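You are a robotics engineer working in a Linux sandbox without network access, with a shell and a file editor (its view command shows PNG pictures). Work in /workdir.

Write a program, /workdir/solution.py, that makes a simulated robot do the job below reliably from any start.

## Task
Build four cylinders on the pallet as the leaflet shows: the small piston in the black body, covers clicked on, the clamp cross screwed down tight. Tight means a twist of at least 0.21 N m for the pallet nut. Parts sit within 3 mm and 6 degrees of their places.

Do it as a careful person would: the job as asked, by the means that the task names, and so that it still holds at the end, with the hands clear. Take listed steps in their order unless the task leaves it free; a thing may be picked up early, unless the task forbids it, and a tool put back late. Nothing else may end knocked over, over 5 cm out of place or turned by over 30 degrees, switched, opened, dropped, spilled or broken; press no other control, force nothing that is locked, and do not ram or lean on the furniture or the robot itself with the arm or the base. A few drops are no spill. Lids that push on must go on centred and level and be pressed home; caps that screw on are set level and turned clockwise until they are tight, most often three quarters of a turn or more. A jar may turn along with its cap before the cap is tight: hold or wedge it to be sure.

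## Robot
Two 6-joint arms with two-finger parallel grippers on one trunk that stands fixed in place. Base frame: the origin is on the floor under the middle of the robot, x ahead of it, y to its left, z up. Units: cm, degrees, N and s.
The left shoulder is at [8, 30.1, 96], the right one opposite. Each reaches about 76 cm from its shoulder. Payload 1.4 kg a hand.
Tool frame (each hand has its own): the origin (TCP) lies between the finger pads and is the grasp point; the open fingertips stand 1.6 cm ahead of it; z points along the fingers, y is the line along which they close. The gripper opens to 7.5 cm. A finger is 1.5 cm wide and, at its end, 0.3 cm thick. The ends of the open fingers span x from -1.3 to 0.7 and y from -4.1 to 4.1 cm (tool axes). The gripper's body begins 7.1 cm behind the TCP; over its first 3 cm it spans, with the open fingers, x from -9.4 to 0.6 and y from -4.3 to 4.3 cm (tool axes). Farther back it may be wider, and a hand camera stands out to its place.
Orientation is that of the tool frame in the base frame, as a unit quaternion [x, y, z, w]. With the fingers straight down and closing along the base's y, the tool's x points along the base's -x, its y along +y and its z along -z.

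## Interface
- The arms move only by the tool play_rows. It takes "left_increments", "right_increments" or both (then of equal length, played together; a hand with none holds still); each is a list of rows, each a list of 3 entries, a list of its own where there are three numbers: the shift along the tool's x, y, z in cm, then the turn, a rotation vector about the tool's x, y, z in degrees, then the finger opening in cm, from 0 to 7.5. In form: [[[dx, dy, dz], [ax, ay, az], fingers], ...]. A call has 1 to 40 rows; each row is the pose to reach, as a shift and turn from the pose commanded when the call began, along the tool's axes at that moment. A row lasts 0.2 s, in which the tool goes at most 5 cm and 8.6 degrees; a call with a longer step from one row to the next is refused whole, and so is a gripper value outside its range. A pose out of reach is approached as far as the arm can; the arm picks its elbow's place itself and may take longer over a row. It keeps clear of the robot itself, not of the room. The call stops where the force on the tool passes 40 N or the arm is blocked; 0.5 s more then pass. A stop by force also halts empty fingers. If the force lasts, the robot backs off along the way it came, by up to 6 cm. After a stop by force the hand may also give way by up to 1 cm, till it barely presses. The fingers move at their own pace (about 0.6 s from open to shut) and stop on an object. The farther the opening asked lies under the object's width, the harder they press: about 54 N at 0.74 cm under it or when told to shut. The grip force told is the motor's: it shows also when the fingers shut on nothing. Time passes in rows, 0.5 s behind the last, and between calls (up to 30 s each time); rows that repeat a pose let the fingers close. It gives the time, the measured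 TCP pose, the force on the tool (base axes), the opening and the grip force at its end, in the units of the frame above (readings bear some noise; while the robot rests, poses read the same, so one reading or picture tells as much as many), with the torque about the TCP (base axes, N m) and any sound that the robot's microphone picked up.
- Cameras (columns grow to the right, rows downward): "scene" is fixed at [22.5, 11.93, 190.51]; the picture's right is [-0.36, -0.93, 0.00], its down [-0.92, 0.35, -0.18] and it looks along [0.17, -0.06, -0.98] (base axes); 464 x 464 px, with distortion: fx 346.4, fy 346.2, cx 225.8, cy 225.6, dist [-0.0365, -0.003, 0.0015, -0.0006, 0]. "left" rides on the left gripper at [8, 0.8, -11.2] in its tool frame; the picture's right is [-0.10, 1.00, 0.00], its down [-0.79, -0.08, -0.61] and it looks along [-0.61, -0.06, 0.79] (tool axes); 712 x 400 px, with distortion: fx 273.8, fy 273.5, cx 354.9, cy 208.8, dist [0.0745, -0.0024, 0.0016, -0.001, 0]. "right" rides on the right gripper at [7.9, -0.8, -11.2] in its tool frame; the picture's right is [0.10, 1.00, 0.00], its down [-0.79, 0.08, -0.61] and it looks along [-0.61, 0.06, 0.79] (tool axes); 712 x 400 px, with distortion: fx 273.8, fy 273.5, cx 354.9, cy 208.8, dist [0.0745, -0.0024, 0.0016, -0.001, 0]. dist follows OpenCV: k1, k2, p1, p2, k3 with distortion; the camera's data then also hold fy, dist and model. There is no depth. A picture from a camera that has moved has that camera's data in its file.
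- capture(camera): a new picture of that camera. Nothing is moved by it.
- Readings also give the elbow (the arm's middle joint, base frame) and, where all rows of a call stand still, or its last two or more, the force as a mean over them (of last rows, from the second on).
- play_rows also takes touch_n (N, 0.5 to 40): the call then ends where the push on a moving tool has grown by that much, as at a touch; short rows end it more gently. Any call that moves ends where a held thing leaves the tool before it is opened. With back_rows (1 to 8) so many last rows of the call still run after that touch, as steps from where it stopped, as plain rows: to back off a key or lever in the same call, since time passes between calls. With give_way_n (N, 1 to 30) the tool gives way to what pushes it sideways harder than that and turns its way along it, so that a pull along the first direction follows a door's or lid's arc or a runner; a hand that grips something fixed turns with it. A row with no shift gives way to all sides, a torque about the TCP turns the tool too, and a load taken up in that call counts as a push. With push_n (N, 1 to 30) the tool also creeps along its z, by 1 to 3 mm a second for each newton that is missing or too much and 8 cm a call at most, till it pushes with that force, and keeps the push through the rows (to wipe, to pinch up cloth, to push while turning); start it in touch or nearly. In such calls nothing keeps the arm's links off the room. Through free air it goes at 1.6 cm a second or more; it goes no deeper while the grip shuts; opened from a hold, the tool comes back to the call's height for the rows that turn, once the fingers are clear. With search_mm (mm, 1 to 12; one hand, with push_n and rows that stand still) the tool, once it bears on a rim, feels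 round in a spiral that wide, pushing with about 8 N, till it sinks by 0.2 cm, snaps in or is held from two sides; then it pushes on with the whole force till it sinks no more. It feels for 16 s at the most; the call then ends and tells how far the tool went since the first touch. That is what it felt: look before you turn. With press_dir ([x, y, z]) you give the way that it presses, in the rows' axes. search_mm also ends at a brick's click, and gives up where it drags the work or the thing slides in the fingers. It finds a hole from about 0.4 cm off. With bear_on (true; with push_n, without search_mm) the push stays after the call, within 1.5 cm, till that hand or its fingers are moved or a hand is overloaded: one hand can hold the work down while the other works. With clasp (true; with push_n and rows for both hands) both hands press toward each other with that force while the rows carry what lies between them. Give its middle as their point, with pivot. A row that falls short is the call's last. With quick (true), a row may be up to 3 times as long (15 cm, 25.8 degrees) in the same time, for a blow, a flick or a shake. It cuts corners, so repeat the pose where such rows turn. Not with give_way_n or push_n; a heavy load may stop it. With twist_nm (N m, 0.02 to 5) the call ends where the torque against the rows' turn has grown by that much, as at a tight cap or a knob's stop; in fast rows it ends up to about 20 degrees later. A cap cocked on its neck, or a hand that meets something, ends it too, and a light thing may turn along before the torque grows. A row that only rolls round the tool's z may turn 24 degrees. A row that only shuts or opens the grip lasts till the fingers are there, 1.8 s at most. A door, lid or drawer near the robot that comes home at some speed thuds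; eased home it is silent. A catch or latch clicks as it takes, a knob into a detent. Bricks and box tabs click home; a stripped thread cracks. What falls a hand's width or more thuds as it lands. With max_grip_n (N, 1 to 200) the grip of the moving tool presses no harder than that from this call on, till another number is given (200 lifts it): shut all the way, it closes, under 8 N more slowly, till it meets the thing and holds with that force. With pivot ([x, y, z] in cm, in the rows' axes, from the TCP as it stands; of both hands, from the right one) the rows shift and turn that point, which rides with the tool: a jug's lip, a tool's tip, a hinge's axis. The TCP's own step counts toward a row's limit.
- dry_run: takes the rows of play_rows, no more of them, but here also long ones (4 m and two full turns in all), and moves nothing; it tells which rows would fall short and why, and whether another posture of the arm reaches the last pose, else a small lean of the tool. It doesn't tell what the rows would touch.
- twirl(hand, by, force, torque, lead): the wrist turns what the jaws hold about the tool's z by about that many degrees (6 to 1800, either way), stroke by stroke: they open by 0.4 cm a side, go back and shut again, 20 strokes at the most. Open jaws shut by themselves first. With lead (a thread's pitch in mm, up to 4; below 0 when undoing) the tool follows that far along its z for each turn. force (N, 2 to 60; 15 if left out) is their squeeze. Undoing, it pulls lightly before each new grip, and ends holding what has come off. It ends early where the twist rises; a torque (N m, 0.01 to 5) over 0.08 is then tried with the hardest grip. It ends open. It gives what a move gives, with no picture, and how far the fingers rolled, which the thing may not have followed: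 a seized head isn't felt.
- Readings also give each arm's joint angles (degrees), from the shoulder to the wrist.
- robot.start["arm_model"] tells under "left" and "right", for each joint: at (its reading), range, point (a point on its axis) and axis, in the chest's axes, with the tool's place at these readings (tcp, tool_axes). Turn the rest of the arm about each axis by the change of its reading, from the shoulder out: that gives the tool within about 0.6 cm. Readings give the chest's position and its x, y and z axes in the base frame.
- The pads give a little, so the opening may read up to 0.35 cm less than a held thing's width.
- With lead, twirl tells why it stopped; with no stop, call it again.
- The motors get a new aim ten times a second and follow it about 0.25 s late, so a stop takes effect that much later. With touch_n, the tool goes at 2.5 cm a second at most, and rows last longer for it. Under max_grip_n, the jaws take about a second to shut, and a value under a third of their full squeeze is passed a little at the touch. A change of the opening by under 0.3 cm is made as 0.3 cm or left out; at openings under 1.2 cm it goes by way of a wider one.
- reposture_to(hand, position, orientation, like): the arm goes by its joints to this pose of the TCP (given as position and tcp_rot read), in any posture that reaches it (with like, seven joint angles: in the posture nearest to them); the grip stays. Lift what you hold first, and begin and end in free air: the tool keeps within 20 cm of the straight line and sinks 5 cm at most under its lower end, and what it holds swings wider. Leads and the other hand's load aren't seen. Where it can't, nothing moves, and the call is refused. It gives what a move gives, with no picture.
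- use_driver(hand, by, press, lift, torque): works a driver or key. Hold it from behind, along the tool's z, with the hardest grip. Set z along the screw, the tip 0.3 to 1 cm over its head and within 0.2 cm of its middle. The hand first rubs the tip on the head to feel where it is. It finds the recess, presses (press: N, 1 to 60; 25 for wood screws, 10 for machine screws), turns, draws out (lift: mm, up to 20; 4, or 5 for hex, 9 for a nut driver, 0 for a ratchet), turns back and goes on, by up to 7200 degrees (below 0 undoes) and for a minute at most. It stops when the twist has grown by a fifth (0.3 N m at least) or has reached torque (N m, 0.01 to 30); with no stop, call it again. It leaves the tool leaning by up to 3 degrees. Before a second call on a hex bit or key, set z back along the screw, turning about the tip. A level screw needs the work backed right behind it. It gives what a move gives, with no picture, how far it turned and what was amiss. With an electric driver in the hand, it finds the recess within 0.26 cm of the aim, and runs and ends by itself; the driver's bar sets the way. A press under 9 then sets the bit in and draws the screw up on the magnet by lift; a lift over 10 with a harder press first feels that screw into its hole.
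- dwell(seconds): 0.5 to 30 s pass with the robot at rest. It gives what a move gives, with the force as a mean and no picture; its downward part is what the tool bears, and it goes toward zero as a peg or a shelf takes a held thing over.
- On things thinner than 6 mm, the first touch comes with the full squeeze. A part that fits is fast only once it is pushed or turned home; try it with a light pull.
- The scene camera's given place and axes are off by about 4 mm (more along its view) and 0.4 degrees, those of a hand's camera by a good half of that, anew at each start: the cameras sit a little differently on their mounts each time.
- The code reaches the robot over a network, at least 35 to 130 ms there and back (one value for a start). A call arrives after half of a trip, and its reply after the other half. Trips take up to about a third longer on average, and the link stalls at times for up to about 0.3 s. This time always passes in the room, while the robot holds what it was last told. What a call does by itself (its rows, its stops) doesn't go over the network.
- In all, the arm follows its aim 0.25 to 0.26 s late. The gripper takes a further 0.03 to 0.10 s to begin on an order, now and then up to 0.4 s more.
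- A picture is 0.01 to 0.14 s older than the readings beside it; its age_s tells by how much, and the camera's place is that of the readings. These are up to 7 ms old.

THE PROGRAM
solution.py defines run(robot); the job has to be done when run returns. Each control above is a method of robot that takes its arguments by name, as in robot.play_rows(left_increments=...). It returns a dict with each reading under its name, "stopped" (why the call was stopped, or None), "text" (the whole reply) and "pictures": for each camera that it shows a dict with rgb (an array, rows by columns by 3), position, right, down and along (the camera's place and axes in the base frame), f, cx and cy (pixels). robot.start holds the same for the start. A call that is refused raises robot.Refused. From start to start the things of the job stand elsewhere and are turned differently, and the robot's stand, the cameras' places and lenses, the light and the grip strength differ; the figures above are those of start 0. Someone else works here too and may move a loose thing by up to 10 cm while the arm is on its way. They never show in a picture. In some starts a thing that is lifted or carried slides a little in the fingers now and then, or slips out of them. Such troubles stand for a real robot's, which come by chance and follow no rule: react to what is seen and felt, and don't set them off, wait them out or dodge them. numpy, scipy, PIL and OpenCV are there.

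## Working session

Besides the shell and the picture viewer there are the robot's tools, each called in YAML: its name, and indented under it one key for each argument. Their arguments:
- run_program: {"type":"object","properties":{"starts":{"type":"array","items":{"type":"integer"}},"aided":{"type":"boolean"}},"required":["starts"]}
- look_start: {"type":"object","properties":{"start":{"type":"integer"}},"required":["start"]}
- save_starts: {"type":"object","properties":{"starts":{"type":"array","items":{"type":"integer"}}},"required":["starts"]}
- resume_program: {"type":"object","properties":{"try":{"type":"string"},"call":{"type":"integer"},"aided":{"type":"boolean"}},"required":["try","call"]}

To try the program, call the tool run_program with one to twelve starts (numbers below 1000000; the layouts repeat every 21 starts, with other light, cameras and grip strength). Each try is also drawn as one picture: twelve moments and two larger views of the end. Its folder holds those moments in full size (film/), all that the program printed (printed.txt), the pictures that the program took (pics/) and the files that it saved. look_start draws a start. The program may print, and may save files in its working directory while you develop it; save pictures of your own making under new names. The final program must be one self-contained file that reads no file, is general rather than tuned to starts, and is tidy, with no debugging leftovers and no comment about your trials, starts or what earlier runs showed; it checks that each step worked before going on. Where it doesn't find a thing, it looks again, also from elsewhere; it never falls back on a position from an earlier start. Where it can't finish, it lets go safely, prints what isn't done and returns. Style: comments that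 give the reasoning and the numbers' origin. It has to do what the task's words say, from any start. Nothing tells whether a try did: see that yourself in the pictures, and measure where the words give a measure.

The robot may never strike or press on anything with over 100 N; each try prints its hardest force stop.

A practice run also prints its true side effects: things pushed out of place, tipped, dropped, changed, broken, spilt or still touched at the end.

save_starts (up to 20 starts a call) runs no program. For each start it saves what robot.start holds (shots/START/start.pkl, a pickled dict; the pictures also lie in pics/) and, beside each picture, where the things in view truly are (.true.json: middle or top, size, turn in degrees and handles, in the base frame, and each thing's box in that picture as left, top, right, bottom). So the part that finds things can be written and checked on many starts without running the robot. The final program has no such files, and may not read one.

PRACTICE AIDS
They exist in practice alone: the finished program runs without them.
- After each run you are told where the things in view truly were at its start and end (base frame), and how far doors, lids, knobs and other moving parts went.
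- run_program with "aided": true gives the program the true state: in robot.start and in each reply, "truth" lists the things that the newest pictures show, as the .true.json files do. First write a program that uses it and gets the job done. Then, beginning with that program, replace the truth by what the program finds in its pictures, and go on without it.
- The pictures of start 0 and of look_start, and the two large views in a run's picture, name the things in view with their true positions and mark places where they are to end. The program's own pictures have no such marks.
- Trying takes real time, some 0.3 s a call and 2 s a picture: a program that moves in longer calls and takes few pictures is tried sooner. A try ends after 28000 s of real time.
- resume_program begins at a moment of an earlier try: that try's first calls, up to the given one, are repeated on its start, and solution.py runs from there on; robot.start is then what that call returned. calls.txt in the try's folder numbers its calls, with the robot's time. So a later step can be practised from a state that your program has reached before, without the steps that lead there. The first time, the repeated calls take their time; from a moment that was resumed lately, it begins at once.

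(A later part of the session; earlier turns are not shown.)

```bash
cd /workdir && cat src/s75_plan.py
```

```text
# ---------------------------------------------------------------- planning the grips
# Straight down, the arms reach only 49 cm, so most grips are tilted.  A part stays upright only if it is put down
# with the tilt that it was taken with.  Where no tilt suits both ends, it is put down in between and taken anew.

TILTS = np.r_[np.arange(0.0, 50, 5), np.arange(50, 69, 2)]
YAWS = np.arange(-180.0, 180, 5)
GRIP_AXES = np.array([[orient(yaw, tilt) for yaw in YAWS] for tilt in TILTS])
# To stand a fallen part up, the fingers may point back as well; beyond 50 degrees the gripper's body meets the bench.
SWINGS = np.arange(-50.0, 66, 5)
SWING_AXES = np.array([[orient(yaw, tilt) for yaw in YAWS] for tilt in SWINGS])
# One more putting down and taking up costs as much as a grip with no room to spare.
HOP_COST = 6.0
# How much wider than a part the fingers stand when they come down on it, let it go, and swing back round the nut.
TAKE_GAP, LEAVE_GAP, SWING_GAP = 1.8, 1.0, 2.2
# A part comes to rest this far over its seat before it is lined up.
HOVER = 1.9


def tip_pose(place, axes, over=FINGER_CORNER):
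    """The tool's poses, for the given axes, that have the lowest finger corner as high as place and a point over it."""
    out = np.zeros(axes.shape[:-2] + (4, 4))
    out[..., :3, :3], out[..., 3, 3] = axes, 1
    out[..., :2, 3] = place[:2] - (axes @ over)[..., :2]
    out[..., 2, 3] = place[2] - (axes @ FINGER_CORNER)[..., 2]
    return out


class Grip:
    """How a part lies between the fingers.  What is too far away for a firm grip is pinched near its top, where the
    camera clears the bench at a steeper tilt.  The straight arm (51.5 cm) may then fall short by what the fingertips
    still catch, and by the 0.4 cm to which its reach is known."""

    def __init__(self, kind, far=False):
        self.height, self.point = kind.finger_heights[far], PAD + UP * 0.35 * far
        self.opening = kind.width + TAKE_GAP
        self.stretch = 52.45 + 0.15 * kind.width if far else 50.7

    def pose(self, at, axes):
        """The tool's poses that hold a part at this pose; the axes are those for a part that stands upright."""
        return pose(at[:3, 3], leaning(at)) @ tip_pose(UP * self.height, axes, self.point)


class Pinch:
    """A grip from above on a round part that lies anyhow."""

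    def __init__(self, kind, gap, lower=0.0):
        self.kind, self.opening, self.height = kind, kind.width + gap, np.mean(kind.finger_heights) - 0.35 - lower
        self.waist = UP * (self.height + 0.7)

    @staticmethod
    def over(place, floor, axes):
        """The tool's poses that have the pads' middle at the place, or as near as the fingertips can come to the floor."""
        out = tip_pose(place, axes, PAD)
        tips = np.minimum(axes @ FINGER_CORNER, axes @ FAR_CORNER)[..., 2]
        out[..., 2, 3] = np.maximum(place[2] - (axes @ PAD)[..., 2], floor + 0.15 - tips)
        return out

    def pose(self, at, axes):
        """The same for a part at this pose, with the axes turned so that the fingers close square to it."""
        y = unit(axes[..., 1] - (axes[..., 1] @ at[:3, 2])[..., None] * at[:3, 2])
        x = unit(np.cross(y, axes[..., 2]))
        return self.over(carry(at, self.waist), max(self.kind.lowest(at), TABLE_Z), np.stack([x, y, np.cross(x, y)], -1))


class Hop:
    """One carrying of a part: the arm, its grip, the tool's axes where it takes the part, and the part's pose at the end."""

    def __init__(self, cost, thing, arm, grip, axes, goal, last):
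        self.cost, self.thing, self.arm, self.grip, self.axes, self.goal, self.last = cost, thing, arm, grip, axes, goal, last


def cheapest(hops):
    return min((hop for hop in hops if hop and np.isfinite(hop.cost)), key=lambda hop: hop.cost, default=None)


def pose_costs(arm, poses, room, opening, rise, askew=0.0, stretch_liked=48.0, stretch_most=50.7):
    """What the poses for all tilts and yaws cost at one place, from which the hand also has to rise; infinite where
    they can't be taken.  The yaw liked best is askew from the arm's own bearing."""
    stretch, spare = arm.strain(poses)
    above = arm.strain(poses + pose(UP * rise) - np.eye(4))[0]
    can = (stretch < stretch_most) & (above < stretch_most + 0.5) & (spare > 4)
    gap = np.zeros(can.shape)
    gap[can] = room.clearance(poses[can], hand_points(opening, arm.eye.mount))
    out = poses[0, :, :3, 3].mean(0) - root_of(arm.side)
    off = wrap(YAWS - np.degrees(np.arctan2(out[1], out[0])) - askew)
    tilt = np.degrees(np.arctan2(-poses[..., 2, 0], -poses[..., 2, 2]))
    cost = (((tilt - 22) / 25) ** 2 + (off / 70) ** 2 + (np.maximum(stretch - stretch_liked, 0) / 2) ** 2
            + (np.maximum(1.5 - gap, 0) / 0.5) ** 2 + (np.maximum(14 - spare, 0) / 10) ** 2)
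    return np.where(can & (gap > 0.3), cost, np.inf)


def join(take, leave):
    """For each turn of the part (in steps of YAWS from 0): the cost of the best pair of grips, its tilt and first yaw."""
    count = len(YAWS)
    later = (np.arange(count)[:, None] + np.arange(count)) % count
    both = (take[:, None, :] + leave[:, later]).transpose(1, 0, 2).reshape(count, -1)
    return both.min(1), *np.unravel_index(both.argmin(1), take.shape)


def free_turns(kind, needed):
    """For each turn as in join: nothing where it is the needed one, and else an infinite cost."""
    return np.where(abs(wrap(YAWS + 180 - needed, kind.period)) <= 2.5, 0, np.inf) if kind.period else np.zeros(len(YAWS))


class Planner:
    def __init__(self, world, arms):
        self.world, self.arms = world, arms

    def room(self, without=(), axis=None):
        """The room between the standing things.  What stands on the given axis belongs between the fingers."""
        columns = np.concatenate([columns_of(t) for t in self.world.standing() if t not in without])
        return Room(columns if axis is None else columns[norm(columns[:, :2] - axis[:2], axis=1) > 0.4])

    def room_round(self, thing, without=()):
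        """The room for the hand that takes the thing."""
        own = columns_of(thing)
        own = own[np.resize(norm(thing.kind.columns[:, :2], axis=1) > 0.4, len(own))]
        return Room(np.concatenate([own] + [columns_of(t) for t in self.world.standing() if t is not thing and t not in without]))

    def final_room(self):
        """The room beside the finished work."""
        base = self.world.all_of(BASE)[0]
        stacks = carry(base.at, [(x, y, 6.8) for (x, y), _ in NESTS])
        return Room(np.r_[columns_of(base), columns_of(Thing(PALLET, moved(base.at, UP * BASE_TOP), None)), np.c_[stacks, [2.0] * 4]])

    def costs(self, kind, at, room, gap=TAKE_GAP, rise=4.5, askew=0, far=False):
        """For each arm, what its grips on a part at this pose cost."""
        grip = Grip(kind, far)
        poses = grip.pose(at, GRIP_AXES)
        return {arm: pose_costs(arm, poses, room, kind.width + gap, rise, askew, stretch_most=grip.stretch) for arm in self.arms}

    def least_cost(self, kind, at, room, far=False):
        return min(costs.min() for costs in self.costs(kind, at, room, far=far).values())

    def spots(self, thing, room, liked, apart=5.0, count=6):
        """A few free places on the bench near the liked one, each with the cost of the turns (as in join): infinite where
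        the thing doesn't fit."""
        world, kind = self.world, thing.kind
        # What the thing covers now is bench too.
        covered = [norm(world.cells - c[:2], axis=-1) < c[3] + 2.0 for c in columns_of(thing)]
        bare = cv2.morphologyEx((world.bare | np.any(covered, 0)).astype(np.uint8), cv2.MORPH_CLOSE, np.ones((3, 3)))
        inside = cv2.distanceTransform(np.pad(bare, 1), cv2.DIST_L2, 5)[1:-1, 1:-1]
        places = world.cells[inside > (6.5 if kind is PALLET else kind.radius + 1.5)]
        points = load_points(kind, np.eye(4)) * [1, 1, 0, 0] + [0, 0, 0.05, 0]
        yaws = yaw_of(thing.at) + YAWS + 180 if kind.period else np.zeros(1)
        places = places[np.argsort(norm(places - liked, axis=1))]
        found = []
        while len(places) and len(found) < count:
            poses = np.array([upright(*places[0], TABLE_Z, yaw) for yaw in yaws])
            cells = np.rint(np.array([carry(at, points[:, :3])[:, :2] for at in poses]) - world.cells[0, 0]).astype(int)
            cells = cells.clip(0, np.array(bare.shape) - 1)
            fits = (room.clearance(poses, points) > (1.0 if kind.period else 2.2)) & bare[cells[..., 0], cells[..., 1]].all(1)
            if fits.any():
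                found.append((pose(poses[0, :3, 3]), np.where(np.broadcast_to(fits, YAWS.shape), 0, np.inf)))
            places = places[norm(places - places[0], axis=1) > (apart if fits.any() else 1.5)]
        return found

    def hop(self, thing, takes, leaves, rest, goal, last=False, far=False):
        """The cheapest hop to the goal's place, where rest is the cost from each turn on."""
        hops, grip = [], Grip(thing.kind, far)
        for arm in self.arms:
            cost, tilt, yaw = join(takes[arm], leaves[arm])
            k = (cost + rest).argmin()
            hops.append(Hop((cost + rest)[k], thing, arm, grip, GRIP_AXES[tilt[k], yaw[k]],
                            upright(*goal[:3, 3], yaw_of(leaning(thing.at).T @ thing.at[:3, :3]) + YAWS[k] + 180), last))
        return cheapest(hops)

    def plan(self, thing, goal, rise, relay, askew):
        """The first hop of the cheapest way to bring the thing to its goal pose, or None."""
        kind, count = thing.kind, len(YAWS)
        right_turn = free_turns(kind, yaw_of(goal) - yaw_of(thing.at))
        takes = self.costs(kind, thing.at, self.room_round(thing), askew=askew)
        leaves = self.costs(kind, goal, self.room([thing], goal[:3, 3]), LEAVE_GAP, rise, askew)
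        hops = [self.hop(thing, takes, leaves, right_turn, goal, True)]
        if relay and not (hops[0] and hops[0].cost < HOP_COST + 2):
            room = self.room([thing])
            # The nearer the middle between the arms, the more grips there are; the pallet mostly needs room to turn.
            spots = self.spots(thing, room, [44.0, 30.0] if kind is PALLET else [38.0, np.clip(thing.at[1, 3], -8, 8)])
            grips = [self.costs(kind, at, room, askew=askew) for at, _ in spots]
            later = (np.arange(count)[:, None] + np.arange(count)) % count

            def onward(a, b, rest):
                """The cost from each turn at a, by one more hop to b, where rest is the cost from each turn on."""
                return HOP_COST + (np.min([join(a[arm], b[arm])[0] for arm in self.arms], 0) + rest[later]).min(1)

            rests = [fits + onward(a, leaves, right_turn) for a, (_, fits) in zip(grips, spots)]
            for _ in range(2 if kind.period else 1):
                rests = [fits + np.min([rest] + [onward(a, b, r) for b, r in zip(grips, rests)], 0)
                         for a, (_, fits), rest in zip(grips, spots, rests)]
            hops += [self.hop(thing, takes, grip, rest, at) for (at, _), grip, rest in zip(spots, grips, rests)]
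        return cheapest(hops)

    def aside(self, thing, keep_off=None):
        """A hop, by whatever grip, to a place on the bench from which the thing can be taken at any time, or None.
        With keep_off, that place is out of the way of a hand that takes this other thing."""
        kind, here, room, final = thing.kind, self.room_round(thing), self.room([thing]), self.final_room()
        root = min((root_of(arm.side)[:2] for arm in self.arms), key=lambda root: norm(thing.at[:2, 3] - root))
        out = thing.at[:2, 3] - root
        spots = [(at, fits + self.least_cost(kind, at, final)) for at, fits in self.spots(thing, room, root + unit(out) * min(norm(out), 54), 4.0, 16)
                 if norm((at - thing.at)[:2, 3]) > 3 and (not keep_off or norm((at - keep_off.at)[:2, 3]) > 20)]
        for far in (False, True):
            takes = self.costs(kind, thing.at, here, far=far)
            if any(np.isfinite(costs).any() for costs in takes.values()):
                hop = cheapest(self.hop(thing, takes, self.costs(kind, at, room, far=far), rest, at, far=far) for at, rest in spots)
                if hop:
                    return hop
        return None

    def make_way(self, thing):
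        """A hop that brings the thing nearer, or else one that takes a loose part out of the way to it."""
        hop = self.aside(thing)
        near = sorted((t for t in self.world.standing() if not t.placed and 0 < norm((t.at - thing.at)[:2, 3]) < 20),
                      key=lambda t: -norm((t.at - thing.at)[:2, 3]))
        for far in () if hop else (False, True):
            def reached(without):
                return np.isfinite(self.least_cost(thing.kind, thing.at, self.room_round(thing, without), far))

            if reached(near):
                for other in list(near):
                    near = near if not reached(set(near) - {other}) else [t for t in near if t is not other]
                return cheapest(self.aside(other, thing) for other in near)
        return hop

    def stand_up(self, thing):
        """A hop toward standing a fallen round part up.  Where it lies close by something, the fingers open less, or take a
        piston's rod nearer the head."""
        lowers = (0, 1.0, 1.8) if thing.kind in (LARGE_PISTON, SMALL_PISTON) else (0,)
        hops = (cheapest(self.turn_over(thing, Pinch(thing.kind, gap, lower)) for lower in lowers) for gap in (TAKE_GAP, TAKE_GAP / 3))
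        return next(filter(None, hops), None)

    def turn_over(self, thing, grip):
        """The hop that swings the hand about the line on which its fingers close, till the part stands.  Where no swing is
        long enough, the part is laid on its side nearer the robot, for the next one."""
        kind, axis = thing.kind, thing.at[:3, 2]
        here, room, opening = self.room_round(thing), self.room([thing]), grip.opening
        poses = grip.pose(thing.at, SWING_AXES)
        # The fingers have to close across the part's axis, and not on a wider piece of it.
        shut = hand_points(kind.width + 0.3, self.arms[0].eye.mount) * [1, 1, 1, 0] + [0, 0, 0, 1]
        x, y, z, _ = np.einsum("tyij,pj->ityp", inv(thing.at) @ poses, shut)
        met = np.any([(np.hypot(x, y) < r + 0.1) & (-0.2 < z) & (z < top + 0.2) for _, _, r, top in kind.columns], (0, -1))
        square = (abs(SWING_AXES[..., 1] @ axis) < 0.045) & ~met
        # The lean that is left, for each first tilt, first yaw and last tilt.
        ahead = np.degrees(np.arctan2(np.c_[np.cos(np.radians(YAWS)), np.sin(np.radians(YAWS))] @ axis[:2], axis[2]))
        left = abs(wrap(ahead[:, None] + SWINGS[:, None, None] - SWINGS))
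        on_side = pose(axes=turn([0, 95, 0]))
        endings = ((grip.waist[2], np.where(left <= kind.rights, 8 * (left / kind.rights) ** 2, np.inf)),
                   (-kind.lowest(on_side @ pose(-grip.waist)), np.where(abs(left - 95) <= 8, 5 * HOP_COST, np.inf)))
        hops = []
        for arm in self.arms:
            takes = np.where(square, pose_costs(arm, poses, here, opening, 4.5), np.inf)
            for spot, _ in self.spots(thing, room, [37.0, 22.0 * arm.side], 7.0, 4) if np.isfinite(takes).any() else ():
                for height, rest in endings:
                    ends = Pinch.over(spot[:3, 3] + UP * height, TABLE_Z, SWING_AXES)
                    leaves = pose_costs(arm, ends, room, opening, 4.5)
                    cost = takes[..., None] + leaves.min(1) + rest
                    tilt, yaw, last = np.unravel_index(cost.argmin(), cost.shape)
                    end = ends[last, leaves[last].argmin()]
                    goal = end @ inv(poses[tilt, yaw]) @ thing.at
                    low = min(kind.lowest(goal), carry(end, [FINGER_CORNER, FAR_CORNER])[:, 2].min() - 0.1)
                    hops.append(Hop(cost.min(), thing, arm, grip, SWING_AXES[tilt, yaw], moved(goal, UP * (TABLE_Z - low)), False))
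        return cheapest(hops)

    def press_posture(self, place, opening, liked):
        """The arm and the tool's axes for pressing down at a place, or None.  The soft wrist gives way and the robot stops unless
        it stands nearly over the fingertips, as it does at a tilt of 12 degrees."""
        poses = tip_pose(place, GRIP_AXES)
        costs = np.array([pose_costs(arm, poses, self.room(axis=place), opening, HOVER) + (arm is not liked) for arm in self.arms])
        costs += ((TILTS[:, None] - 12) / 8) ** 2
        which, tilt, yaw = np.unravel_index(costs.argmin(), costs.shape)
        return (self.arms[which], GRIP_AXES[tilt, yaw]) if np.isfinite(costs.min()) else None

    def view_posture(self, place, askew, liked):
        """The arm and the tool's pose that have a place 7 cm ahead of the open fingertips, or None."""
        poses, room = tip_pose(place + UP * 6.5, GRIP_AXES, UP * 8.5), self.room()
        costs = np.array([pose_costs(arm, poses, room, 7.5, 0, askew) + 2 * (arm is not liked) for arm in self.arms])
        which, tilt, yaw = np.unravel_index(costs.argmin(), costs.shape)
        return (self.arms[which], poses[tilt, yaw]) if np.isfinite(costs.min()) else None

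    def strokes(self, place):
        """The arm, the tilt and the last and first yaw of the strokes that turn the nut: up to 120 degrees long, and well
        short of the arm's full stretch, where a small turn of the hand makes the elbow swing."""
        options = []
        for arm in self.arms:
            costs = pose_costs(arm, Grip(NUT).pose(pose(place), GRIP_AXES), self.room(axis=place), NUT.width + SWING_GAP, 3.0, 0, 46.5)
            for count in (25, 21, 17, 13, 9, 5):
                worst = np.lib.stride_tricks.sliding_window_view(costs, count, axis=1).max(-1)
                row, column = np.unravel_index(worst.argmin(), worst.shape)
                options.append((worst.min() + 50 / count, arm, TILTS[row], YAWS[column], YAWS[column + count - 1]))
        cost, *best = min(options, key=lambda option: option[0])
        if not np.isfinite(cost):
            raise Hopeless("there is no room to turn the nut")
        return best
```

```bash
cd /workdir && sed -n 1,320p src/s80_job.py
```

```text
# ---------------------------------------------------------------- the job


def note(*words):
    pass


class Seat:
    """Where a part belongs: over a point of another thing.  Heights are those of its underside in that thing's frame:
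    at home, where it first meets something on the way down, and where the fingers let it go.  From up to slack above
    that, it falls or is pressed the rest of the way."""

    def __init__(self, kind, parent, spot, home, entry, release=None, slack=0.3):
        self.kind, self.parent, self.spot, self.slack = kind, parent, spot, slack
        self.home, self.entry, self.release = home, entry, home if release is None else release
        self.thing = None

    def at(self, height):
        return self.parent.at @ pose((*self.spot, height))

    def holds(self, at):
        """Whether a part at this pose has found the way in, so that pressing would bring it home."""
        askew = abs(wrap(yaw_of(at) - yaw_of(self.parent.at), self.kind.period)) if self.kind.period else 0
        return norm((at - self.at(0))[:2, 3]) < 0.4 and at[2, 3] < self.at(self.entry)[2, 3] + 0.2 and lean_of(at) < 20 and askew < 5


class Job:
    # Where each hand looks from: the bearing (outward) and distance from its arm's root, the height, the yaw off that
    # bearing and the tilt.  The first views show the base plate, and the postures differ enough to tell the errors.
    OUTLOOKS = ((-25, 47, 92, -25, 15), (-38, 41, 95, 0, 5), (-48, 32, 95, 25, -8), (-12, 27, 95, 0, -12),
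                (22, 33, 95, 10, 0), (3, 45, 95, 0, 12))
    PARK = (25, 30, 97, 0, 0)

    def __init__(self, robot):
        self.world = World()
        self.arms = [Arm(robot, self.world, name) for name in ("left", "right")]
        self.planner = Planner(self.world, self.arms)
        self.parked, self.drawn = set(), []
        self.to_do = ["the pallet on the pins", "the bodies in their rings", "the pistons", "the springs", "the covers clicked on",
                      "the clamp cross", "the nut screwed tight"]

    @staticmethod
    def outlook(arm, bearing, distance, height, yaw, tilt):
        place = root_of(arm.side) * [1, 1, 0] + turn(UP * arm.side * bearing)[:, 0] * distance + UP * height
        return pose(place, orient(arm.side * (bearing + yaw), tilt))

    def park(self, arm):
        if arm not in self.parked:
            arm.travel(self.outlook(arm, *self.PARK), self.planner.room())
            self.parked.add(arm)

    def travel(self, arm, goal, opening=None):
        """Only one arm works at a time; the other waits at its own side."""
        self.park(self.arms[arm is self.arms[0]])
        self.parked.discard(arm)
        arm.travel(goal, self.planner.room(), opening)

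    def working(self):
        return min(self.arms, key=lambda arm: arm in self.parked)

    def survey(self):
        """Finds each camera's place on its hand, the base plate, the arms' errors and the parts."""
        world = self.world
        # The hands start high above the bench, but one may be in the other's way.
        for arm in self.arms:
            arm.play(line(arm.aim, self.outlook(arm, *self.PARK), 4.6))
        for askew in (0, -12, 12):
            shots = [(arm.eye, *shot) for arm in self.arms for shot in self.sweep(arm, askew)]
            # All else is measured against the base plate, so a picture that shows it comes first.
            for k, shot in enumerate(shots):
                for base in world.discover(world.open_view(*shot), [BASE])[:1]:
                    base.placed, votes = True, 0
                    for view in (world.open_view(*shot) for shot in shots[k:] + shots[:k]):
                        world.learn(view)
                        votes += world.judge_pins(view, base) if base in view.poses and view.shows(base) else 0
                        new = world.discover(view, KINDS[1:])
                        note("new", votes, [(t.kind.name, t.at[:2, 3]) for t in new])
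                    base.at = base.at @ upright(0, 0, 0, 0 if votes > 0 else 180)
                    note("counts", [(k.name, len(self.world.all_of(k))) for k in KINDS if len(self.world.all_of(k)) != k.count])
                    return
        raise Hopeless("the base plate isn't to be seen")

    def sweep(self, arm, askew):
        """One hand's round of pictures, each with its reading.  They also tell where its camera sits."""
        shots = []
        for bearing, *rest in self.OUTLOOKS:
            rows = line(arm.aim, self.outlook(arm, bearing + askew, *rest), 4.6)
            arm.play(rows + rows[-1:])
            shots.append(arm.picture())
        arm.play(line(arm.aim, self.outlook(arm, *self.PARK), 4.6))
        self.parked.add(arm)
        arm.eye.mount, share = fit_mount([Picture(data) for data, _ in shots], arm.eye.given_mount, arm.width)
        note("mount", step_of(arm.eye.given_mount @ inv(arm.eye.mount)), share)
        return shots

    def look(self, arm, scatter=None):
        """A picture from where the hand is.  What isn't where it was, or is still missing, is looked for in it."""
        view = arm.look(scatter)
        kinds = [kind for kind in KINDS if sum(not t.misses for t in self.world.all_of(kind)) < kind.count and kind not in self.world.dropped]
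        if kinds:
            new = self.world.discover(view, kinds)
            note("looked for", [k.name for k in kinds], "new", [(t.kind.name, t.at[:2, 3]) for t in new])
        return view

    def look_at(self, place, yaw=0, scatter=None):
        """A picture of a place on the bench, taken from 15 cm before it by the nearer arm."""
        arm = min(self.arms, key=lambda arm: norm((place[:2] - root_of(arm.side)[:2])) - 6 * (arm not in self.parked))
        out = place[:2] - root_of(arm.side)[:2]
        bearing = np.degrees(np.arctan2(out[1], out[0]))
        distance = np.clip(norm(out) - 8, 26, 58)
        # The camera, 8 cm behind and 11 cm above the tool, looks 38 degrees farther ahead than the fingers point.
        tilt = np.clip(np.degrees(np.arctan2(norm(out) - distance + 8, 25)) - 30 + np.clip(distance - 42, 0, 20), -15, 30)
        at = self.outlook(arm, arm.side * bearing, distance, 89, 0, tilt)
        spin = upright(*place[:2], 0, yaw) @ inv(upright(*place[:2], 0))
        self.travel(arm, arm.within_reach(spin @ at), 7.5)
        return self.look(arm, scatter)

    def peer(self, place, yaw):
        """A picture of a place from 21 cm, where there is room for that."""
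        posture = self.planner.view_posture(place, yaw, self.working())
        if not posture:
            return self.look_at(place, yaw)
        self.travel(*posture, 7.5)
        return self.look(posture[0])

    def free(self, kind):
        return [t for t in self.world.all_of(kind) if not (t.placed or t.misses)]

    def outposts(self, kind, count):
        """Places and yaws to look for a part: from three sides round where the last ones have gone from, then all over the bench."""
        near = [place + by for place in self.world.gone.get(kind, [])[-count:] for by in ((0, 0), (-7, 7), (-7, -7), (8, 0))]
        bench = [np.array([x, y], float) for y in (52, 32, 12, -8, -28, -48) for x in (30, 48, 66)]
        return [(place, yaw) for places in (near, bench) for yaw in (0, 35, -35) for place in places]

    def spot_fallen(self, view, kind, place, checked, also=()):
        """The part that this view shows lying about, or None.  One outline suits many poses, so three more views decide."""
        world = self.world
        first = world.loose_search(view, kind)
        for _ in range(3):
            at = world.discover_fallen([first], kind, place, 18, also, checked)
            if at is None:
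                return None
            note("FALLEN?", kind.name, at[:3, 3], "lean %.0f" % lean_of(at))
            spot = carry(at, UP * kind.height / 2)
            searches = [world.loose_search((self.look_at if kind.period else self.peer)(spot, yaw), kind) for yaw in (40, 0, -40)]
            at = world.discover_fallen(searches, kind, spot[:2], 5, [at, *also])
            if len(self.free(kind)) + sum(t.placed for t in world.all_of(kind)) >= kind.count:
                return None
            if at is not None:
                note("FALLEN", kind.name, at[:3, 3], "lean %.0f" % lean_of(at))
                thing = world.add(kind, at)
                if kind.fallen(at):
                    world.lay(thing, at, (0.15, 0.15, 0.15, 3, 3, 3))
                else:
                    world.put(thing, pose((*at[:2, 3], TABLE_Z), at[:3, :3]), 0.2)
                return thing
            checked.append(spot[:2])
        return None

    def trace(self, seat=None):
        """Looks where the parts that have just fallen are.  Returns the one that has fallen into the seat, or None."""
        world, lucky = self.world, None
        while world.dropped:
            kind, checked = world.dropped[-1], []
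            also = [seat.at(height) for height in {seat.home, seat.release}] if seat and seat.kind is kind else []
            found = (self.spot_fallen(self.look_at(place, yaw), kind, place, checked, also) for place, yaw in self.outposts(kind, 1))
            thing = next(filter(None, found), None)
            if thing and also and seat.holds(thing.at):
                world.put(thing, thing.at, 0.1)
                thing.placed, lucky = True, thing
            world.dropped.pop()
        return lucky

    def find(self, kind):
        """Looks for a free part, standing or fallen."""
        for thing in [t for t in self.world.all_of(kind) if t.misses]:
            self.world.gone.setdefault(kind, []).append(thing.at[:2, 3])
        checked = []
        for place, yaw in self.outposts(kind, 2):
            view = self.look_at(place, yaw)
            if self.free(kind) or self.spot_fallen(view, kind, place, checked) or self.free(kind):
                return
        raise Hopeless(f"no {kind.name} is to be seen")

    def choose(self, seat, askew):
        """The first hop for the free part of the right kind that is easiest to bring.  A fallen one comes first, since it
        may lie in the way."""
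        kind, planner = seat.kind, self.planner
        if not self.free(kind):
            self.find(kind)
        goal, rise = seat.at(seat.release), seat.entry - seat.release + HOVER
        for fallen in (True, False):
            things = [thing for thing in self.free(kind) if kind.fallen(thing.at) == fallen]
            steady = [thing for thing in things if lean_of(thing.at) < 35]
            hop = cheapest(planner.plan(thing, goal, rise, False, askew) for thing in steady)
            if not (hop and hop.cost < HOP_COST + 2):
                hop = (cheapest(planner.plan(thing, goal, rise, True, askew) for thing in steady)
                       or cheapest(planner.stand_up(thing) for thing in things if fallen and not kind.period)
                       or cheapest(map(planner.make_way, steady)))
            if hop:
                return hop
        raise Hopeless(f"no {kind.name} is within reach")

    def take(self, hop):
        """Takes the part up.  Returns False where it or its neighbours weren't where they had been seen."""
        thing, arm, kind, eye = hop.thing, hop.arm, hop.thing.kind, hop.arm.eye
        note("HOP", thing.kind.name, thing.at[:2, 3], arm.name, "cost %.1f" % hop.cost, "tilt %.0f" % (180 - lean_of(hop.axes)), "yaw %.0f" % (yaw_of(hop.axes) % 360 - 180), type(hop.grip).__name__, "lean %.0f to %.0f" % (lean_of(thing.at), lean_of(hop.goal)), hop.goal[:3, 3], hop.last)
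        planned = thing.at

        def grip():
            return arm.within_reach(hop.grip.pose(thing.at, hop.axes), 51.55)

        def as_planned(view):
            gap = self.planner.room_round(thing).clearance(grip(), hand_points(arm.width, eye.mount))
            note("gap", gap, "miss", (arm.tool() - grip())[:3, 3])
            return (view.shows(thing) and thing in self.world.things and thing.kind is kind and gap > 0.1
                    and norm((thing.at - planned)[:2, 3]) < 1.5 and norm(turn_of(inv(planned) @ thing.at)) < 20)

        def lies_otherwise(view):
            across, along = coils(view.picture, inv(view.camera()) @ thing.at, view.hand())
            note("coils", across / along)
            return across < 1.1 * along

        self.world.stir(thing, 0.1)
        self.travel(arm, arm.within_reach(moved(grip(), UP * max(4.5, kind.height - hop.grip.height + 1.5))), hop.grip.opening)
        if not as_planned(self.look(arm)):
            return False
        if arm.go(moved(grip(), UP * 0.5), 1.2):
            raise Trouble(f"the hand met something over the {kind.name}")
        arm.settle(grip(), 0.08, 0.08)
        view = self.look(arm)
        if not as_planned(view):
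            return False
        wrong = kind is SPRING and lies_otherwise(view)
        if not wrong:
            arm.settle(grip(), 0.1, 0.1)
            arm.grip(0)
        if wrong or not -0.5 < arm.width - kind.width < 0.2:
            arm.grip(hop.grip.opening)
            self.world.drop(thing)
            return False
        # The fingers centre the part between them.
        hold = inv(arm.tool()) @ thing.at
        axis_at_pads = carry(hold, UP * (hop.grip.height + 0.7))
        note("taken", kind.name, "width", arm.width, "off", axis_at_pads)
        eye.load, eye.girth = thing, kind.width
        eye.taken = eye.hold = moved(hold, (0, -axis_at_pads[1], 0))
        arm.go(moved(arm.tool(), UP * 1.2), 0.6, learn=0)
        self.look(arm)
        return True

    def insert(self, arm, seat, yaw):
        """Lowers the part in the fingers onto its seat, turned to about that yaw."""
        eye, kind = arm.eye, seat.kind
        outward = unit((seat.at(0)[:3, 3] - root_of(arm.side)) * [1, 1, 0])

        def aim(height):
            at = seat.at(height)
            return upright(*at[:3, 3] + offset, yaw + (wrap(yaw_of(at) - yaw, kind.period) if kind.period else 0)) @ inv(eye.hold)

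        # On a rim the soft arm slides outward sooner than inward, so the first aim lies a little short.
        offset = -0.05 * outward
        self.travel(arm, arm.within_reach(aim(seat.entry + HOVER)))
        for along, across in ((-0.05, 0), (-0.05, 0), (-0.25, 0), (0.15, 0), (-0.05, 0.22), (-0.05, -0.22)):
            offset = along * outward + across * np.cross(UP, outward)
            self.line_up(arm, lambda above: aim(seat.entry + above))
            first = max(seat.entry - 0.6, seat.release)
            if self.lower(arm, aim, first, min(seat.slack, 0.3)):
                # From here on the part is guided.  Pulling it up again could lift what it sits in.
                if first > seat.release:
                    self.lower(arm, aim, seat.release, seat.slack)
                return
            arm.go(arm.within_reach(aim(seat.entry + HOVER + 0.3)), 0.8, learn=0)
        raise Trouble(f"the {kind.name} doesn't go in")

    def line_up(self, arm, aim):
        """Comes down in steps to just over the seat, each step making up for what the last one missed.  Friction holds
        the joints back by the same amount only while they keep their direction, so a miss at the end means a new run."""
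        for last_run in (False, False, True):
            self.look(arm)
            arm.go(aim(1.35), 0.5)
            arm.go(aim(0.9), 0.5)
            self.look(arm)
            arm.go(aim(0.55), 0.5, 0.7)
            arm.go(aim(0.22), 0.5, 0.6)
            miss = (arm.tool() - aim(0.22))[:3, 3]
            note("m4", miss)
            if norm(miss[:2]) < 0.13 or last_run:
                return
            arm.go(arm.within_reach(aim(HOVER + 0.3)), 0.8, learn=0)

    def lower(self, arm, aim, goal, slack):
        """Goes down till the part is within slack of the goal's height.  Returns False if it stays held up."""
        def above():
            return (arm.tool() - aim(goal))[2, 3]

        for attempt in range(3):
            if attempt == 2:
                # It may have slid down in the fingers, and be lower than it is thought to be.
                self.look(arm)
            if attempt and above() > slack:
                note("wiggle", above())
                arm.wiggle(aim(goal + above()))
            stopped = arm.go(aim(goal - 0.05), 0.35, learn=0)
            note("down to", goal, (arm.tool() - aim(goal))[:3, 3])
            if stopped or above() < slack:
                return not stopped
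        return False

    def let_go(self, arm):
        thing = arm.eye.load
        self.world.put(thing, arm.tool() @ arm.eye.hold, 0.1)
        arm.eye.load = None
        arm.grip(thing.kind.width + LEAVE_GAP)

    def press(self, thing, forces):
        """Presses on the part's top with both fingertips, harder and harder till it snaps.  Returns False if it can't."""
        opening, top = thing.kind.press
        posture = self.planner.press_posture(thing.at[:3, 3] + UP * top, opening, self.working())
        if not posture:
```

```bash
cd /workdir && sed -n 321,620p src/s80_job.py; cat tmp/ex_drop.py
```

```text
            return False
        arm, axes = posture
        snaps = arm.snaps

        def aim(above):
            return tip_pose(thing.at[:3, 3] + UP * (top + above), axes)

        note("PRESS", thing.kind.name, arm.name, "tilt %.0f" % (180 - lean_of(aim(0))))
        self.travel(arm, arm.within_reach(aim(HOVER + 0.6)), opening)
        self.look(arm, {thing: UNSEATED})
        for above in (1.4, 0.8, 0.3):
            arm.go(aim(above), 0.5)
        arm.wiggle(aim(0))
        rest = arm.aim
        for force in forces:
            stopped = arm.play(line(arm.aim, arm.pushing(aim(-0.1), -UP * force), 0.9, 2.5))
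            note("pressed", force, (arm.tool() - aim(0))[:3, 3])
            if arm.snaps > snaps or stopped:
                break
        if not arm.halted:
            arm.play(line(arm.aim, rest, 1.5))
        arm.rise(3.0)
        return True

    def snaps(self):
        return sum(arm.snaps for arm in self.arms)

    def seen_at(self, thing):
        """The part's pose as the hand over it sees it, or else from two other sides; None if it isn't there."""
        for yaw in (None, 30, -30):
            view = self.look_at(thing.at[:2, 3], yaw, {thing: UNSEATED}) if yaw else self.look(self.working(), {thing: UNSEATED})
            if thing.kind is SPRING:
                share, count, at = self.world.confirm(view, SPRING, thing.at, [thing])
                note("spring", share, count)
                if share >= least_share(SPRING) and count >= 3:
                    return thing.at
            elif thing in view.poses and view.shows(thing):
                return view.poses[thing]
        return None

    def seated(self, thing, seat, snaps):
        """Looks whether the part that was let go sits at home, and presses it down while it doesn't."""
        kind = thing.kind
        for attempt in range(4):
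            at = self.seen_at(thing)
            if at is None:
                note("NOT SEEN", kind.name)
                self.world.drop(thing)
                return False
            off = (at - seat.at(seat.home))[:3, 3]
            note("stands", kind.name, off, "lean %.1f" % lean_of(at))
            clicked = kind is not COVER or self.snaps() > snaps or attempt and off[2] < 0.1
            # The task allows 0.3 cm and 6 degrees; a picture tells them to 0.1 cm and a degree.
            if clicked and norm(off[:2]) < 0.25 and off[2] < 0.2 and lean_of(at) < 4:
                thing.at[2, 3] = seat.at(seat.home)[2, 3]
                return True
            if kind is NUT:
                raise Trouble(f"the nut sticks {off[2]:.1f} cm above the clamp cross")
            thing.at[2, 3] = max(at[2, 3], seat.at(seat.home)[2, 3])
            # Covers snap at 15 to 25 N; whatever else hangs needs only a nudge.
            if attempt == 3 or not seat.holds(at) or not self.press(thing, (12, 16, 20, 24, 28) if kind is COVER else (4 + 3 * attempt,)):
                break
            if self.snaps() > snaps:
                thing.at[2, 3] = seat.at(seat.home)[2, 3]
        self.world.lay(thing, at)
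        thing.placed = False
        return False

    def start_thread(self, arm):
        """Turns the nut up to 60 degrees in the grip that brought it, so that it can be let go."""
        arcs = [arm.tool() @ arm.eye.hold @ upright(0, 0, -0.15, -by) @ inv(arm.eye.hold) for by in np.arange(7.5, 61, 7.5)]
        stretch, spare = arm.strain(np.array(arcs))
        count = max(1, np.cumprod((stretch < 50.5) & (spare > 3)).sum())
        arm.play([arm.trimmed(arm.errors.read(arm.within_reach(at))) for at in arcs[:count]], twist_nm=0.15)

    def screw_down(self, nut, seat):
        """Turns the nut clockwise about the post, stroke by stroke, till it is tight."""
        arm, tilt, end, start = self.planner.strokes(seat.at(seat.home)[:3, 3])

        def yaw_now():
            return wrap(yaw_of(arm.tool()) + 180)

        def at(yaw, up=0.0):
            return Grip(NUT).pose(pose((*seat.at(0)[:2, 3], nut.at[2, 3] + up)), orient(yaw, tilt))

        def arc(yaws, up=0.0):
            return [arm.trimmed(arm.errors.read(at(yaw, up))) for yaw in yaws]

        def steps(to, step):
            return np.linspace(yaw_now(), to, int(abs(to - yaw_now()) / step) + 2)[1:]

        note("strokes", arm.name, tilt, start, end)
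        self.travel(arm, arm.within_reach(at(start, 3.0)), NUT.width + SWING_GAP)
        self.look(arm, {nut: UNSEATED})
        arm.go(at(start, 0.4), 0.8)
        idle, twists, turned = [], [], 0.0
        # The thread is 0.75 cm long at a pitch of 0.125 cm: six turns.
        while turned < 9 * 360:
            view = self.look(arm, {nut: UNSEATED})
            nut.at[2, 3] = view.poses.get(nut, nut.at)[2, 3]
            note("STROKE", "turned %.0f" % turned, "height %.2f" % (nut.at - seat.parent.at)[2, 3], idle[-1:])
            arm.settle(at(start), 0.12, 0.2, 3)
            arm.grip(0)
            if not -0.5 < arm.width - NUT.width < 0.2:
                raise Trouble("the fingers missed the nut")
            # The twist grows by 0.017 N m a degree once the nut bears, so the last bit is felt in small steps.
            if twists or arm.play(arc(steps(end, 7.5), -0.15), twist_nm=0.15):
                for _ in range(40):
                    if yaw_now() < end + 3 or np.mean(([0, 0] + twists)[-2:]) > TIGHT:
                        break
                    arm.play(arc([yaw_now() - 4 - 6 * max(twists[-1:] + [0])]))
                    twists.append(arm.torque[2] - np.median(idle or [0.05]))
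                    note("twist", yaw_now(), twists[-1])
            else:
                idle.append(arm.torque[2])
            stroke, tight = start - yaw_now(), np.mean(([0, 0] + twists)[-2:]) > TIGHT
            if twists:
                arm.play([arm.reading])
                twists = twists if twists[-1] > 0.1 else []
            arm.grip(NUT.width + SWING_GAP)
            turned += stroke
            nut.at[2, 3] = max(nut.at[2, 3] - 0.125 * stroke / 360, seat.at(seat.home)[2, 3])
            if tight:
                arm.rise(3.5)
                return
            arm.play(arc(np.r_[steps(start - 6, 8.0), start - 2, start, start]))
        raise Trouble("the nut doesn't get tight")

    def deliver(self, hop, seat):
        """Carries the part in the fingers to its seat and lets it go there."""
        thing, arm = hop.thing, hop.arm
        try:
            self.insert(arm, seat, yaw_of(hop.goal))
            if thing.kind is NUT:
                self.start_thread(arm)
        except Dropped:
            # If it was already on its way into the seat, it has most likely fallen in.
            off = (arm.tool() @ arm.eye.hold - seat.at(seat.entry))[:3, 3]
            if norm(off[:2]) > 0.3 or off[2] > 0:
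                raise
        self.let_go(arm)
        thing.placed = True
        self.world.stir(seat.parent, 0.03)
        if thing.kind not in (COVER, NUT):
            thing.at[2, 3] = seat.at(seat.home)[2, 3]
        arm.rise(3.5)

    def put_down(self, arm, at):
        """Leaves the part in the fingers at this pose.  One that leans will settle, and has to be looked for again."""
        thing = arm.eye.load

        def aim(above):
            return arm.within_reach(moved(at @ inv(arm.eye.hold), UP * above), 51.55)

        self.travel(arm, arm.within_reach(aim(HOVER)))
        self.look(arm)
        arm.go(aim(1.0), 0.5)
        arm.go(aim(0.4), 0.5, 0.7)
        if not self.lower(arm, aim, 0, 0.4):
            raise Trouble(f"something is under the {thing.kind.name}")
        self.let_go(arm)
        thing.at[2, 3] = at[2, 3]
        if thing.kind.fallen(at):
            self.world.drop(thing)
        arm.rise(3.5)
        self.look(arm)

    def recover(self, arm, origin):
        """Gets the hand empty after a trouble: a part that it still holds goes back where it came from."""
        eye = arm.eye
        for _ in range(3):
            thing = eye.load
            try:
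                if thing and arm.width < 0.4:
                    note("DROPPED", thing.kind.name, (arm.tool() @ eye.hold)[:3, 3])
                    thing.at, eye.load = arm.tool() @ eye.hold, None
                    self.world.drop(thing)
                elif thing and arm.width < eye.girth - 0.6:
                    # The pallet has slid so far that the fingers have caught its post by the thin end.
                    note("THREAD", arm.width)
                    eye.girth = arm.width
                    eye.taken = eye.hold = eye.hold @ pose(-UP * (SHOULDER + 0.7 - carry(inv(eye.hold), PAD)[2]))
                if eye.load:
                    arm.rise(3.0)
                    self.look(arm)
                    self.put_down(arm, origin)
                return
            except Trouble as trouble:
                note("RECOVER", trouble)
        if eye.load:
            # As a last resort it is set down on whatever is under it.
            thing = eye.load
            arm.go(moved(arm.tool(), UP * (TABLE_Z - thing.kind.lowest(arm.tool() @ eye.hold))), 0.5, touch_n=6)
            self.let_go(arm)
            self.world.drop(thing)

    def carry_out(self, hop, seat=None):
        """One hop.  Whatever goes wrong in it, the hand is empty afterwards."""
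        try:
            if self.take(hop):
                self.deliver(hop, seat) if hop.last else self.put_down(hop.arm, hop.goal)
        except Trouble:
            self.recover(self.working(), hop.thing.at)
            raise

    def bring(self, seat):
        """Brings a part to its seat.  After a failure, grips from another side are liked best."""
        thing, failures, snaps = None, 0, self.snaps()
        for _ in range(24):
            try:
                thing = self.trace(seat) or thing
                if not (thing in self.world.things and thing.placed):
                    hop = self.choose(seat, (0, 30, -30)[failures % 3])
                    thing = hop.thing
                    self.carry_out(hop, seat)
                if thing.placed and seat.kind is NUT:
                    self.screw_down(thing, seat)
                if thing.placed and self.seated(thing, seat, snaps):
                    seat.thing = thing
                    return
            except Trouble as trouble:
                note("FAILURE", trouble)
                failures += 1
                if failures == 8 or isinstance(trouble, Hopeless):
                    raise
                self.draw_back()
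        raise Trouble(f"the {seat.kind.name} doesn't stay in its place")

    def draw_back(self):
        """Opens the empty hand a little and lifts it off whatever it has met."""
        arm = self.working()
        if arm not in self.parked and arm.tool()[2, 3] < TABLE_Z + 12:
            arm.grip(arm.width + 0.6)
            arm.rise(3.0)

    def draw_in(self):
        """Brings those parts nearer that the growing work could put out of reach."""
        for _ in range(8):
            try:
                self.trace()
                room = self.planner.final_room()
                far = [t for kind in KINDS[2:] for t in self.free(kind) if self.drawn.count(t) < 2 and not kind.fallen(t.at)
                       and self.planner.least_cost(kind, t.at, room) > HOP_COST]
                hop = cheapest(map(self.planner.make_way, far))
                if not hop:
                    return
                self.drawn.append(hop.thing)
                self.carry_out(hop)
            except Trouble as trouble:
                note("FAILURE", trouble)
                self.draw_back()

    def fill(self, seats):
        """The far seats come first, so that the hand needn't reach over what it has just placed."""
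        self.draw_in()
        for seat in sorted(seats, key=lambda seat: -seat.at(0)[0, 3]):
            self.bring(seat)
        del self.to_do[0]
        return [seat.thing for seat in seats]

    def build(self):
        middle, rod_top = (0, 0), BORE_FLOOR + LARGE_PISTON.height
        [pallet] = self.fill([Seat(PALLET, self.world.all_of(BASE)[0], middle, BASE_TOP, 2.51)])
        bodies = self.fill([Seat(BODIES[stuff], pallet, spot, DECK, 1.56) for spot, stuff in NESTS])
        self.fill([Seat(SMALL_PISTON if body.kind is BODIES[BLACK] else LARGE_PISTON, body, middle, BORE_FLOOR, 2.8, slack=0.8) for body in bodies])
        self.fill([Seat(SPRING, body, middle, BORE_FLOOR + HEAD_TOP, rod_top, BODY_TOP) for body in bodies])
        self.fill([Seat(COVER, body, middle, BODY_TOP - PLUG, rod_top, BODY_TOP - 0.15) for body in bodies])
        self.fill([Seat(CROSS, pallet, middle, 4.9, POST_TOP)])
        self.fill([Seat(NUT, pallet, middle, 7.12, POST_TOP, 7.8, 0.2)])

    def retire(self):
        """Takes the hands away from the work, empty, whatever has happened before."""
        for arm in sorted(self.arms, key=lambda arm: arm in self.parked):
            try:
                if arm.eye.load:
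                    self.recover(arm, arm.eye.load.at)
                self.draw_back()
                self.park(arm)
            except Trouble as trouble:
                print(f"The {arm.name} hand isn't back at its side, since {trouble}.")


# How far a part that was just let go may be from where it should be: cm and degrees.
UNSEATED = np.array([0.05, 0.05, 0.3, 1.5, 1.5, 0.3])
TIGHT = 0.36


def run(robot):
    job = Job(robot)
    try:
        job.survey()
        job.build()
        print("The four cylinders are built and clamped.")
    except Exception as trouble:
        print(f"Stopped, since {trouble}.  Not done: {', '.join(job.to_do)}.")
        note("TROUBLE", trouble, "" if isinstance(trouble, Trouble) else __import__("traceback").format_exc())
    job.retire()
import random as _random
_travel = Arm.travel
_RND = []; _SEEN = {}
DROP_P = globals().get('DROP_P', {})
def _t(self, goal, room, opening=None):
    load = self.eye.load
    if not _RND: _RND.append(_random.Random(str(self.robot.start['left_position']) + str(self.robot.start['pictures']['left']['f']) + globals().get('SALT', '')))
    r = _RND[0]
    if load and _SEEN.get(load.kind.name, 0) < 1 and r.random() < DROP_P.get(load.kind.name.split()[-1], 0):
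        _SEEN[load.kind.name] = 1
        rows = self.route(goal, room, opening)
        if load.kind is PALLET: rows = [self.straining(at, UP * PALLET_WEIGHT) for at in rows]
        k = int(np.clip(r.uniform(0.35, 1.0) * len(rows), 2, len(rows) - 2)); tilt = 0 if load.kind.period else r.choice([0, 0, 30, 45])
        note('FORCED DROP', load.kind.name, k, len(rows), tilt)
        self.play(rows[:k])
        rest = rows[k:k + 3]
        if tilt:
            sign = -1 if 180 - lean_of(rows[k - 1]) > 30 else 1
            at = moved(rows[k - 1], UP * 1.5); at = at @ pose(axes=turn([0, -sign * tilt, 0]))
            self.play(line(self.aim, at, 2.0)); rest = [self.aim] * 2
        self.eye.load = None
        self.play(rest, load.kind.width + 1.5); self.play([moved(self.aim, UP * (7 if load.kind is PALLET else 1.5))])
        self.eye.load = load; self.grip(0)
    return _travel(self, goal, room, opening)
Arm.travel = _t
```

```bash
cd /workdir && for s in 47 48 49 50 51 52 53 54 55 56 57 58; do echo "== $s coils: $(grep -E ' coils' runs/020_start$s/log.txt | awk '{printf "%s ", $NF}') | twist: $(grep -E ' twist' runs/020_start$s/log.txt | tail -4 | awk '{printf "%s ", $NF}') | spring: $(grep -E '\] spring' runs/020_start$s/log.txt | awk '{printf "%s ", $(NF-1)}') | hops $(grep -c HOP runs/020_start$s/log.txt) press $(grep -c PRESS runs/020_start$s/log.txt)"; done; ls runs/020_start53 | head -20; cat runs/020_start53/printed.txt | tail -5
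```

```text
== 47 coils: 2.3931198 2.6682076 2.6257114 3.1068542  | twist: 0.32 0.22999999999999998 0.45 0.41  | spring: 0.926984126984127 0.9206349206349206 0.9344262295081968 0.9777777777777777  | hops 22 press 4
== 48 coils: 2.4942346 3.3070488 2.6743329 2.7116718  | twist: 0.37 0.28 0.41000000000000003 0.37  | spring: 0.8308823529411764 0.8662790697674417 0.8219584569732937 0.8049792531120332  | hops 20 press 4
== 49 coils: 3.1508274 2.9468753 3.4031637 4.0001802  | twist: 0.21 0.11000000000000001 0.41000000000000003 0.36  | spring: 0.5679012345679012 0.6934523809523809 0.8876404494382022 0.776  | hops 19 press 4
== 50 coils: 3.1081858 3.6564372 3.1628482 3.7470984  | twist: 0.27999999999999997 0.33 0.38 0.46  | spring: spring:1.00/8 cover:1.00/56 cover:0.98/58 1.0 0.7073863636363633 0.8701298701298701 0.9272727272727272  | hops 21 press 4
== 51 coils: 2.2942111 3.8967252 3.438375 3.399172  | twist: 0.38 0.19 0.32 0.43  | spring: 0.8762886597938144 0.7342192691029901 0.6746575342465754 0.764705882352941  | hops 22 press 12
== 52 coils: 2.925408 3.0092957 3.670402 3.0641632  | twist: 0.335 0.265 0.445 0.49500000000000005  | spring: 0.9384615384615385 0.8026315789473685 0.9259259259259258 0.7058823529411765  | hops 19 press 5
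== 53 coils: 2.5603514 2.0871072 2.1981442 3.6196356  | twist: 0.35000000000000003 0.26 0.35000000000000003 0.4  | spring: 0.9024390243902439 0.8736263736263736 0.6831395348837208 0.7966101694915255  | hops 24 press 5
== 54 coils: 2.5856738 2.7682352 3.051549 2.6505492  | twist: 0.17 0.14 0.31 0.46  | spring: 0.8026315789473685 0.884920634920635 0.8469387755102039 0.8346153846153846  | hops 20 press 4
== 55 coils: 3.0450642 2.4082417 4.0712285 2.4697647  | twist: 0.2 0.24 0.41000000000000003 0.35000000000000003  | spring: 0.7261904761904763 0.5945945945945945 0.6296296296296297 0.8311688311688312  | hops 20 press 4
== 56 coils: 2.604341 2.5940871 3.2129438 4.016821  | twist: 0.22 0.22 0.24000000000000002 0.49000000000000005  | spring: 0.6744186046511628 0.761494252873563 0.6392961876832844 0.6537216828478964  | hops 19 press 5
== 57 coils: 2.6619973 3.1728468 3.0252984 3.0493212  | twist: 0.19 0.26 0.34 0.39  | spring: 0.8586572438162544 0.8374558303886926 0.6547619047619048 0.6461038961038961  | hops 19 press 4
== 58 coils: 3.714674 2.4984615 2.2927947 2.3559096  | twist: 0.2 0.25 0.4 0.43  | spring: 1.0 0.7802197802197802 cover:0.85/54 0.6657608695652173 0.9433962264150944  | hops 19 press 4
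calls.txt
film
film.png
log.txt
look
pics
printed.txt
rec.pkl
solution.py
state
The four cylinders are built and clamped.
real 1692 cpu 143
```

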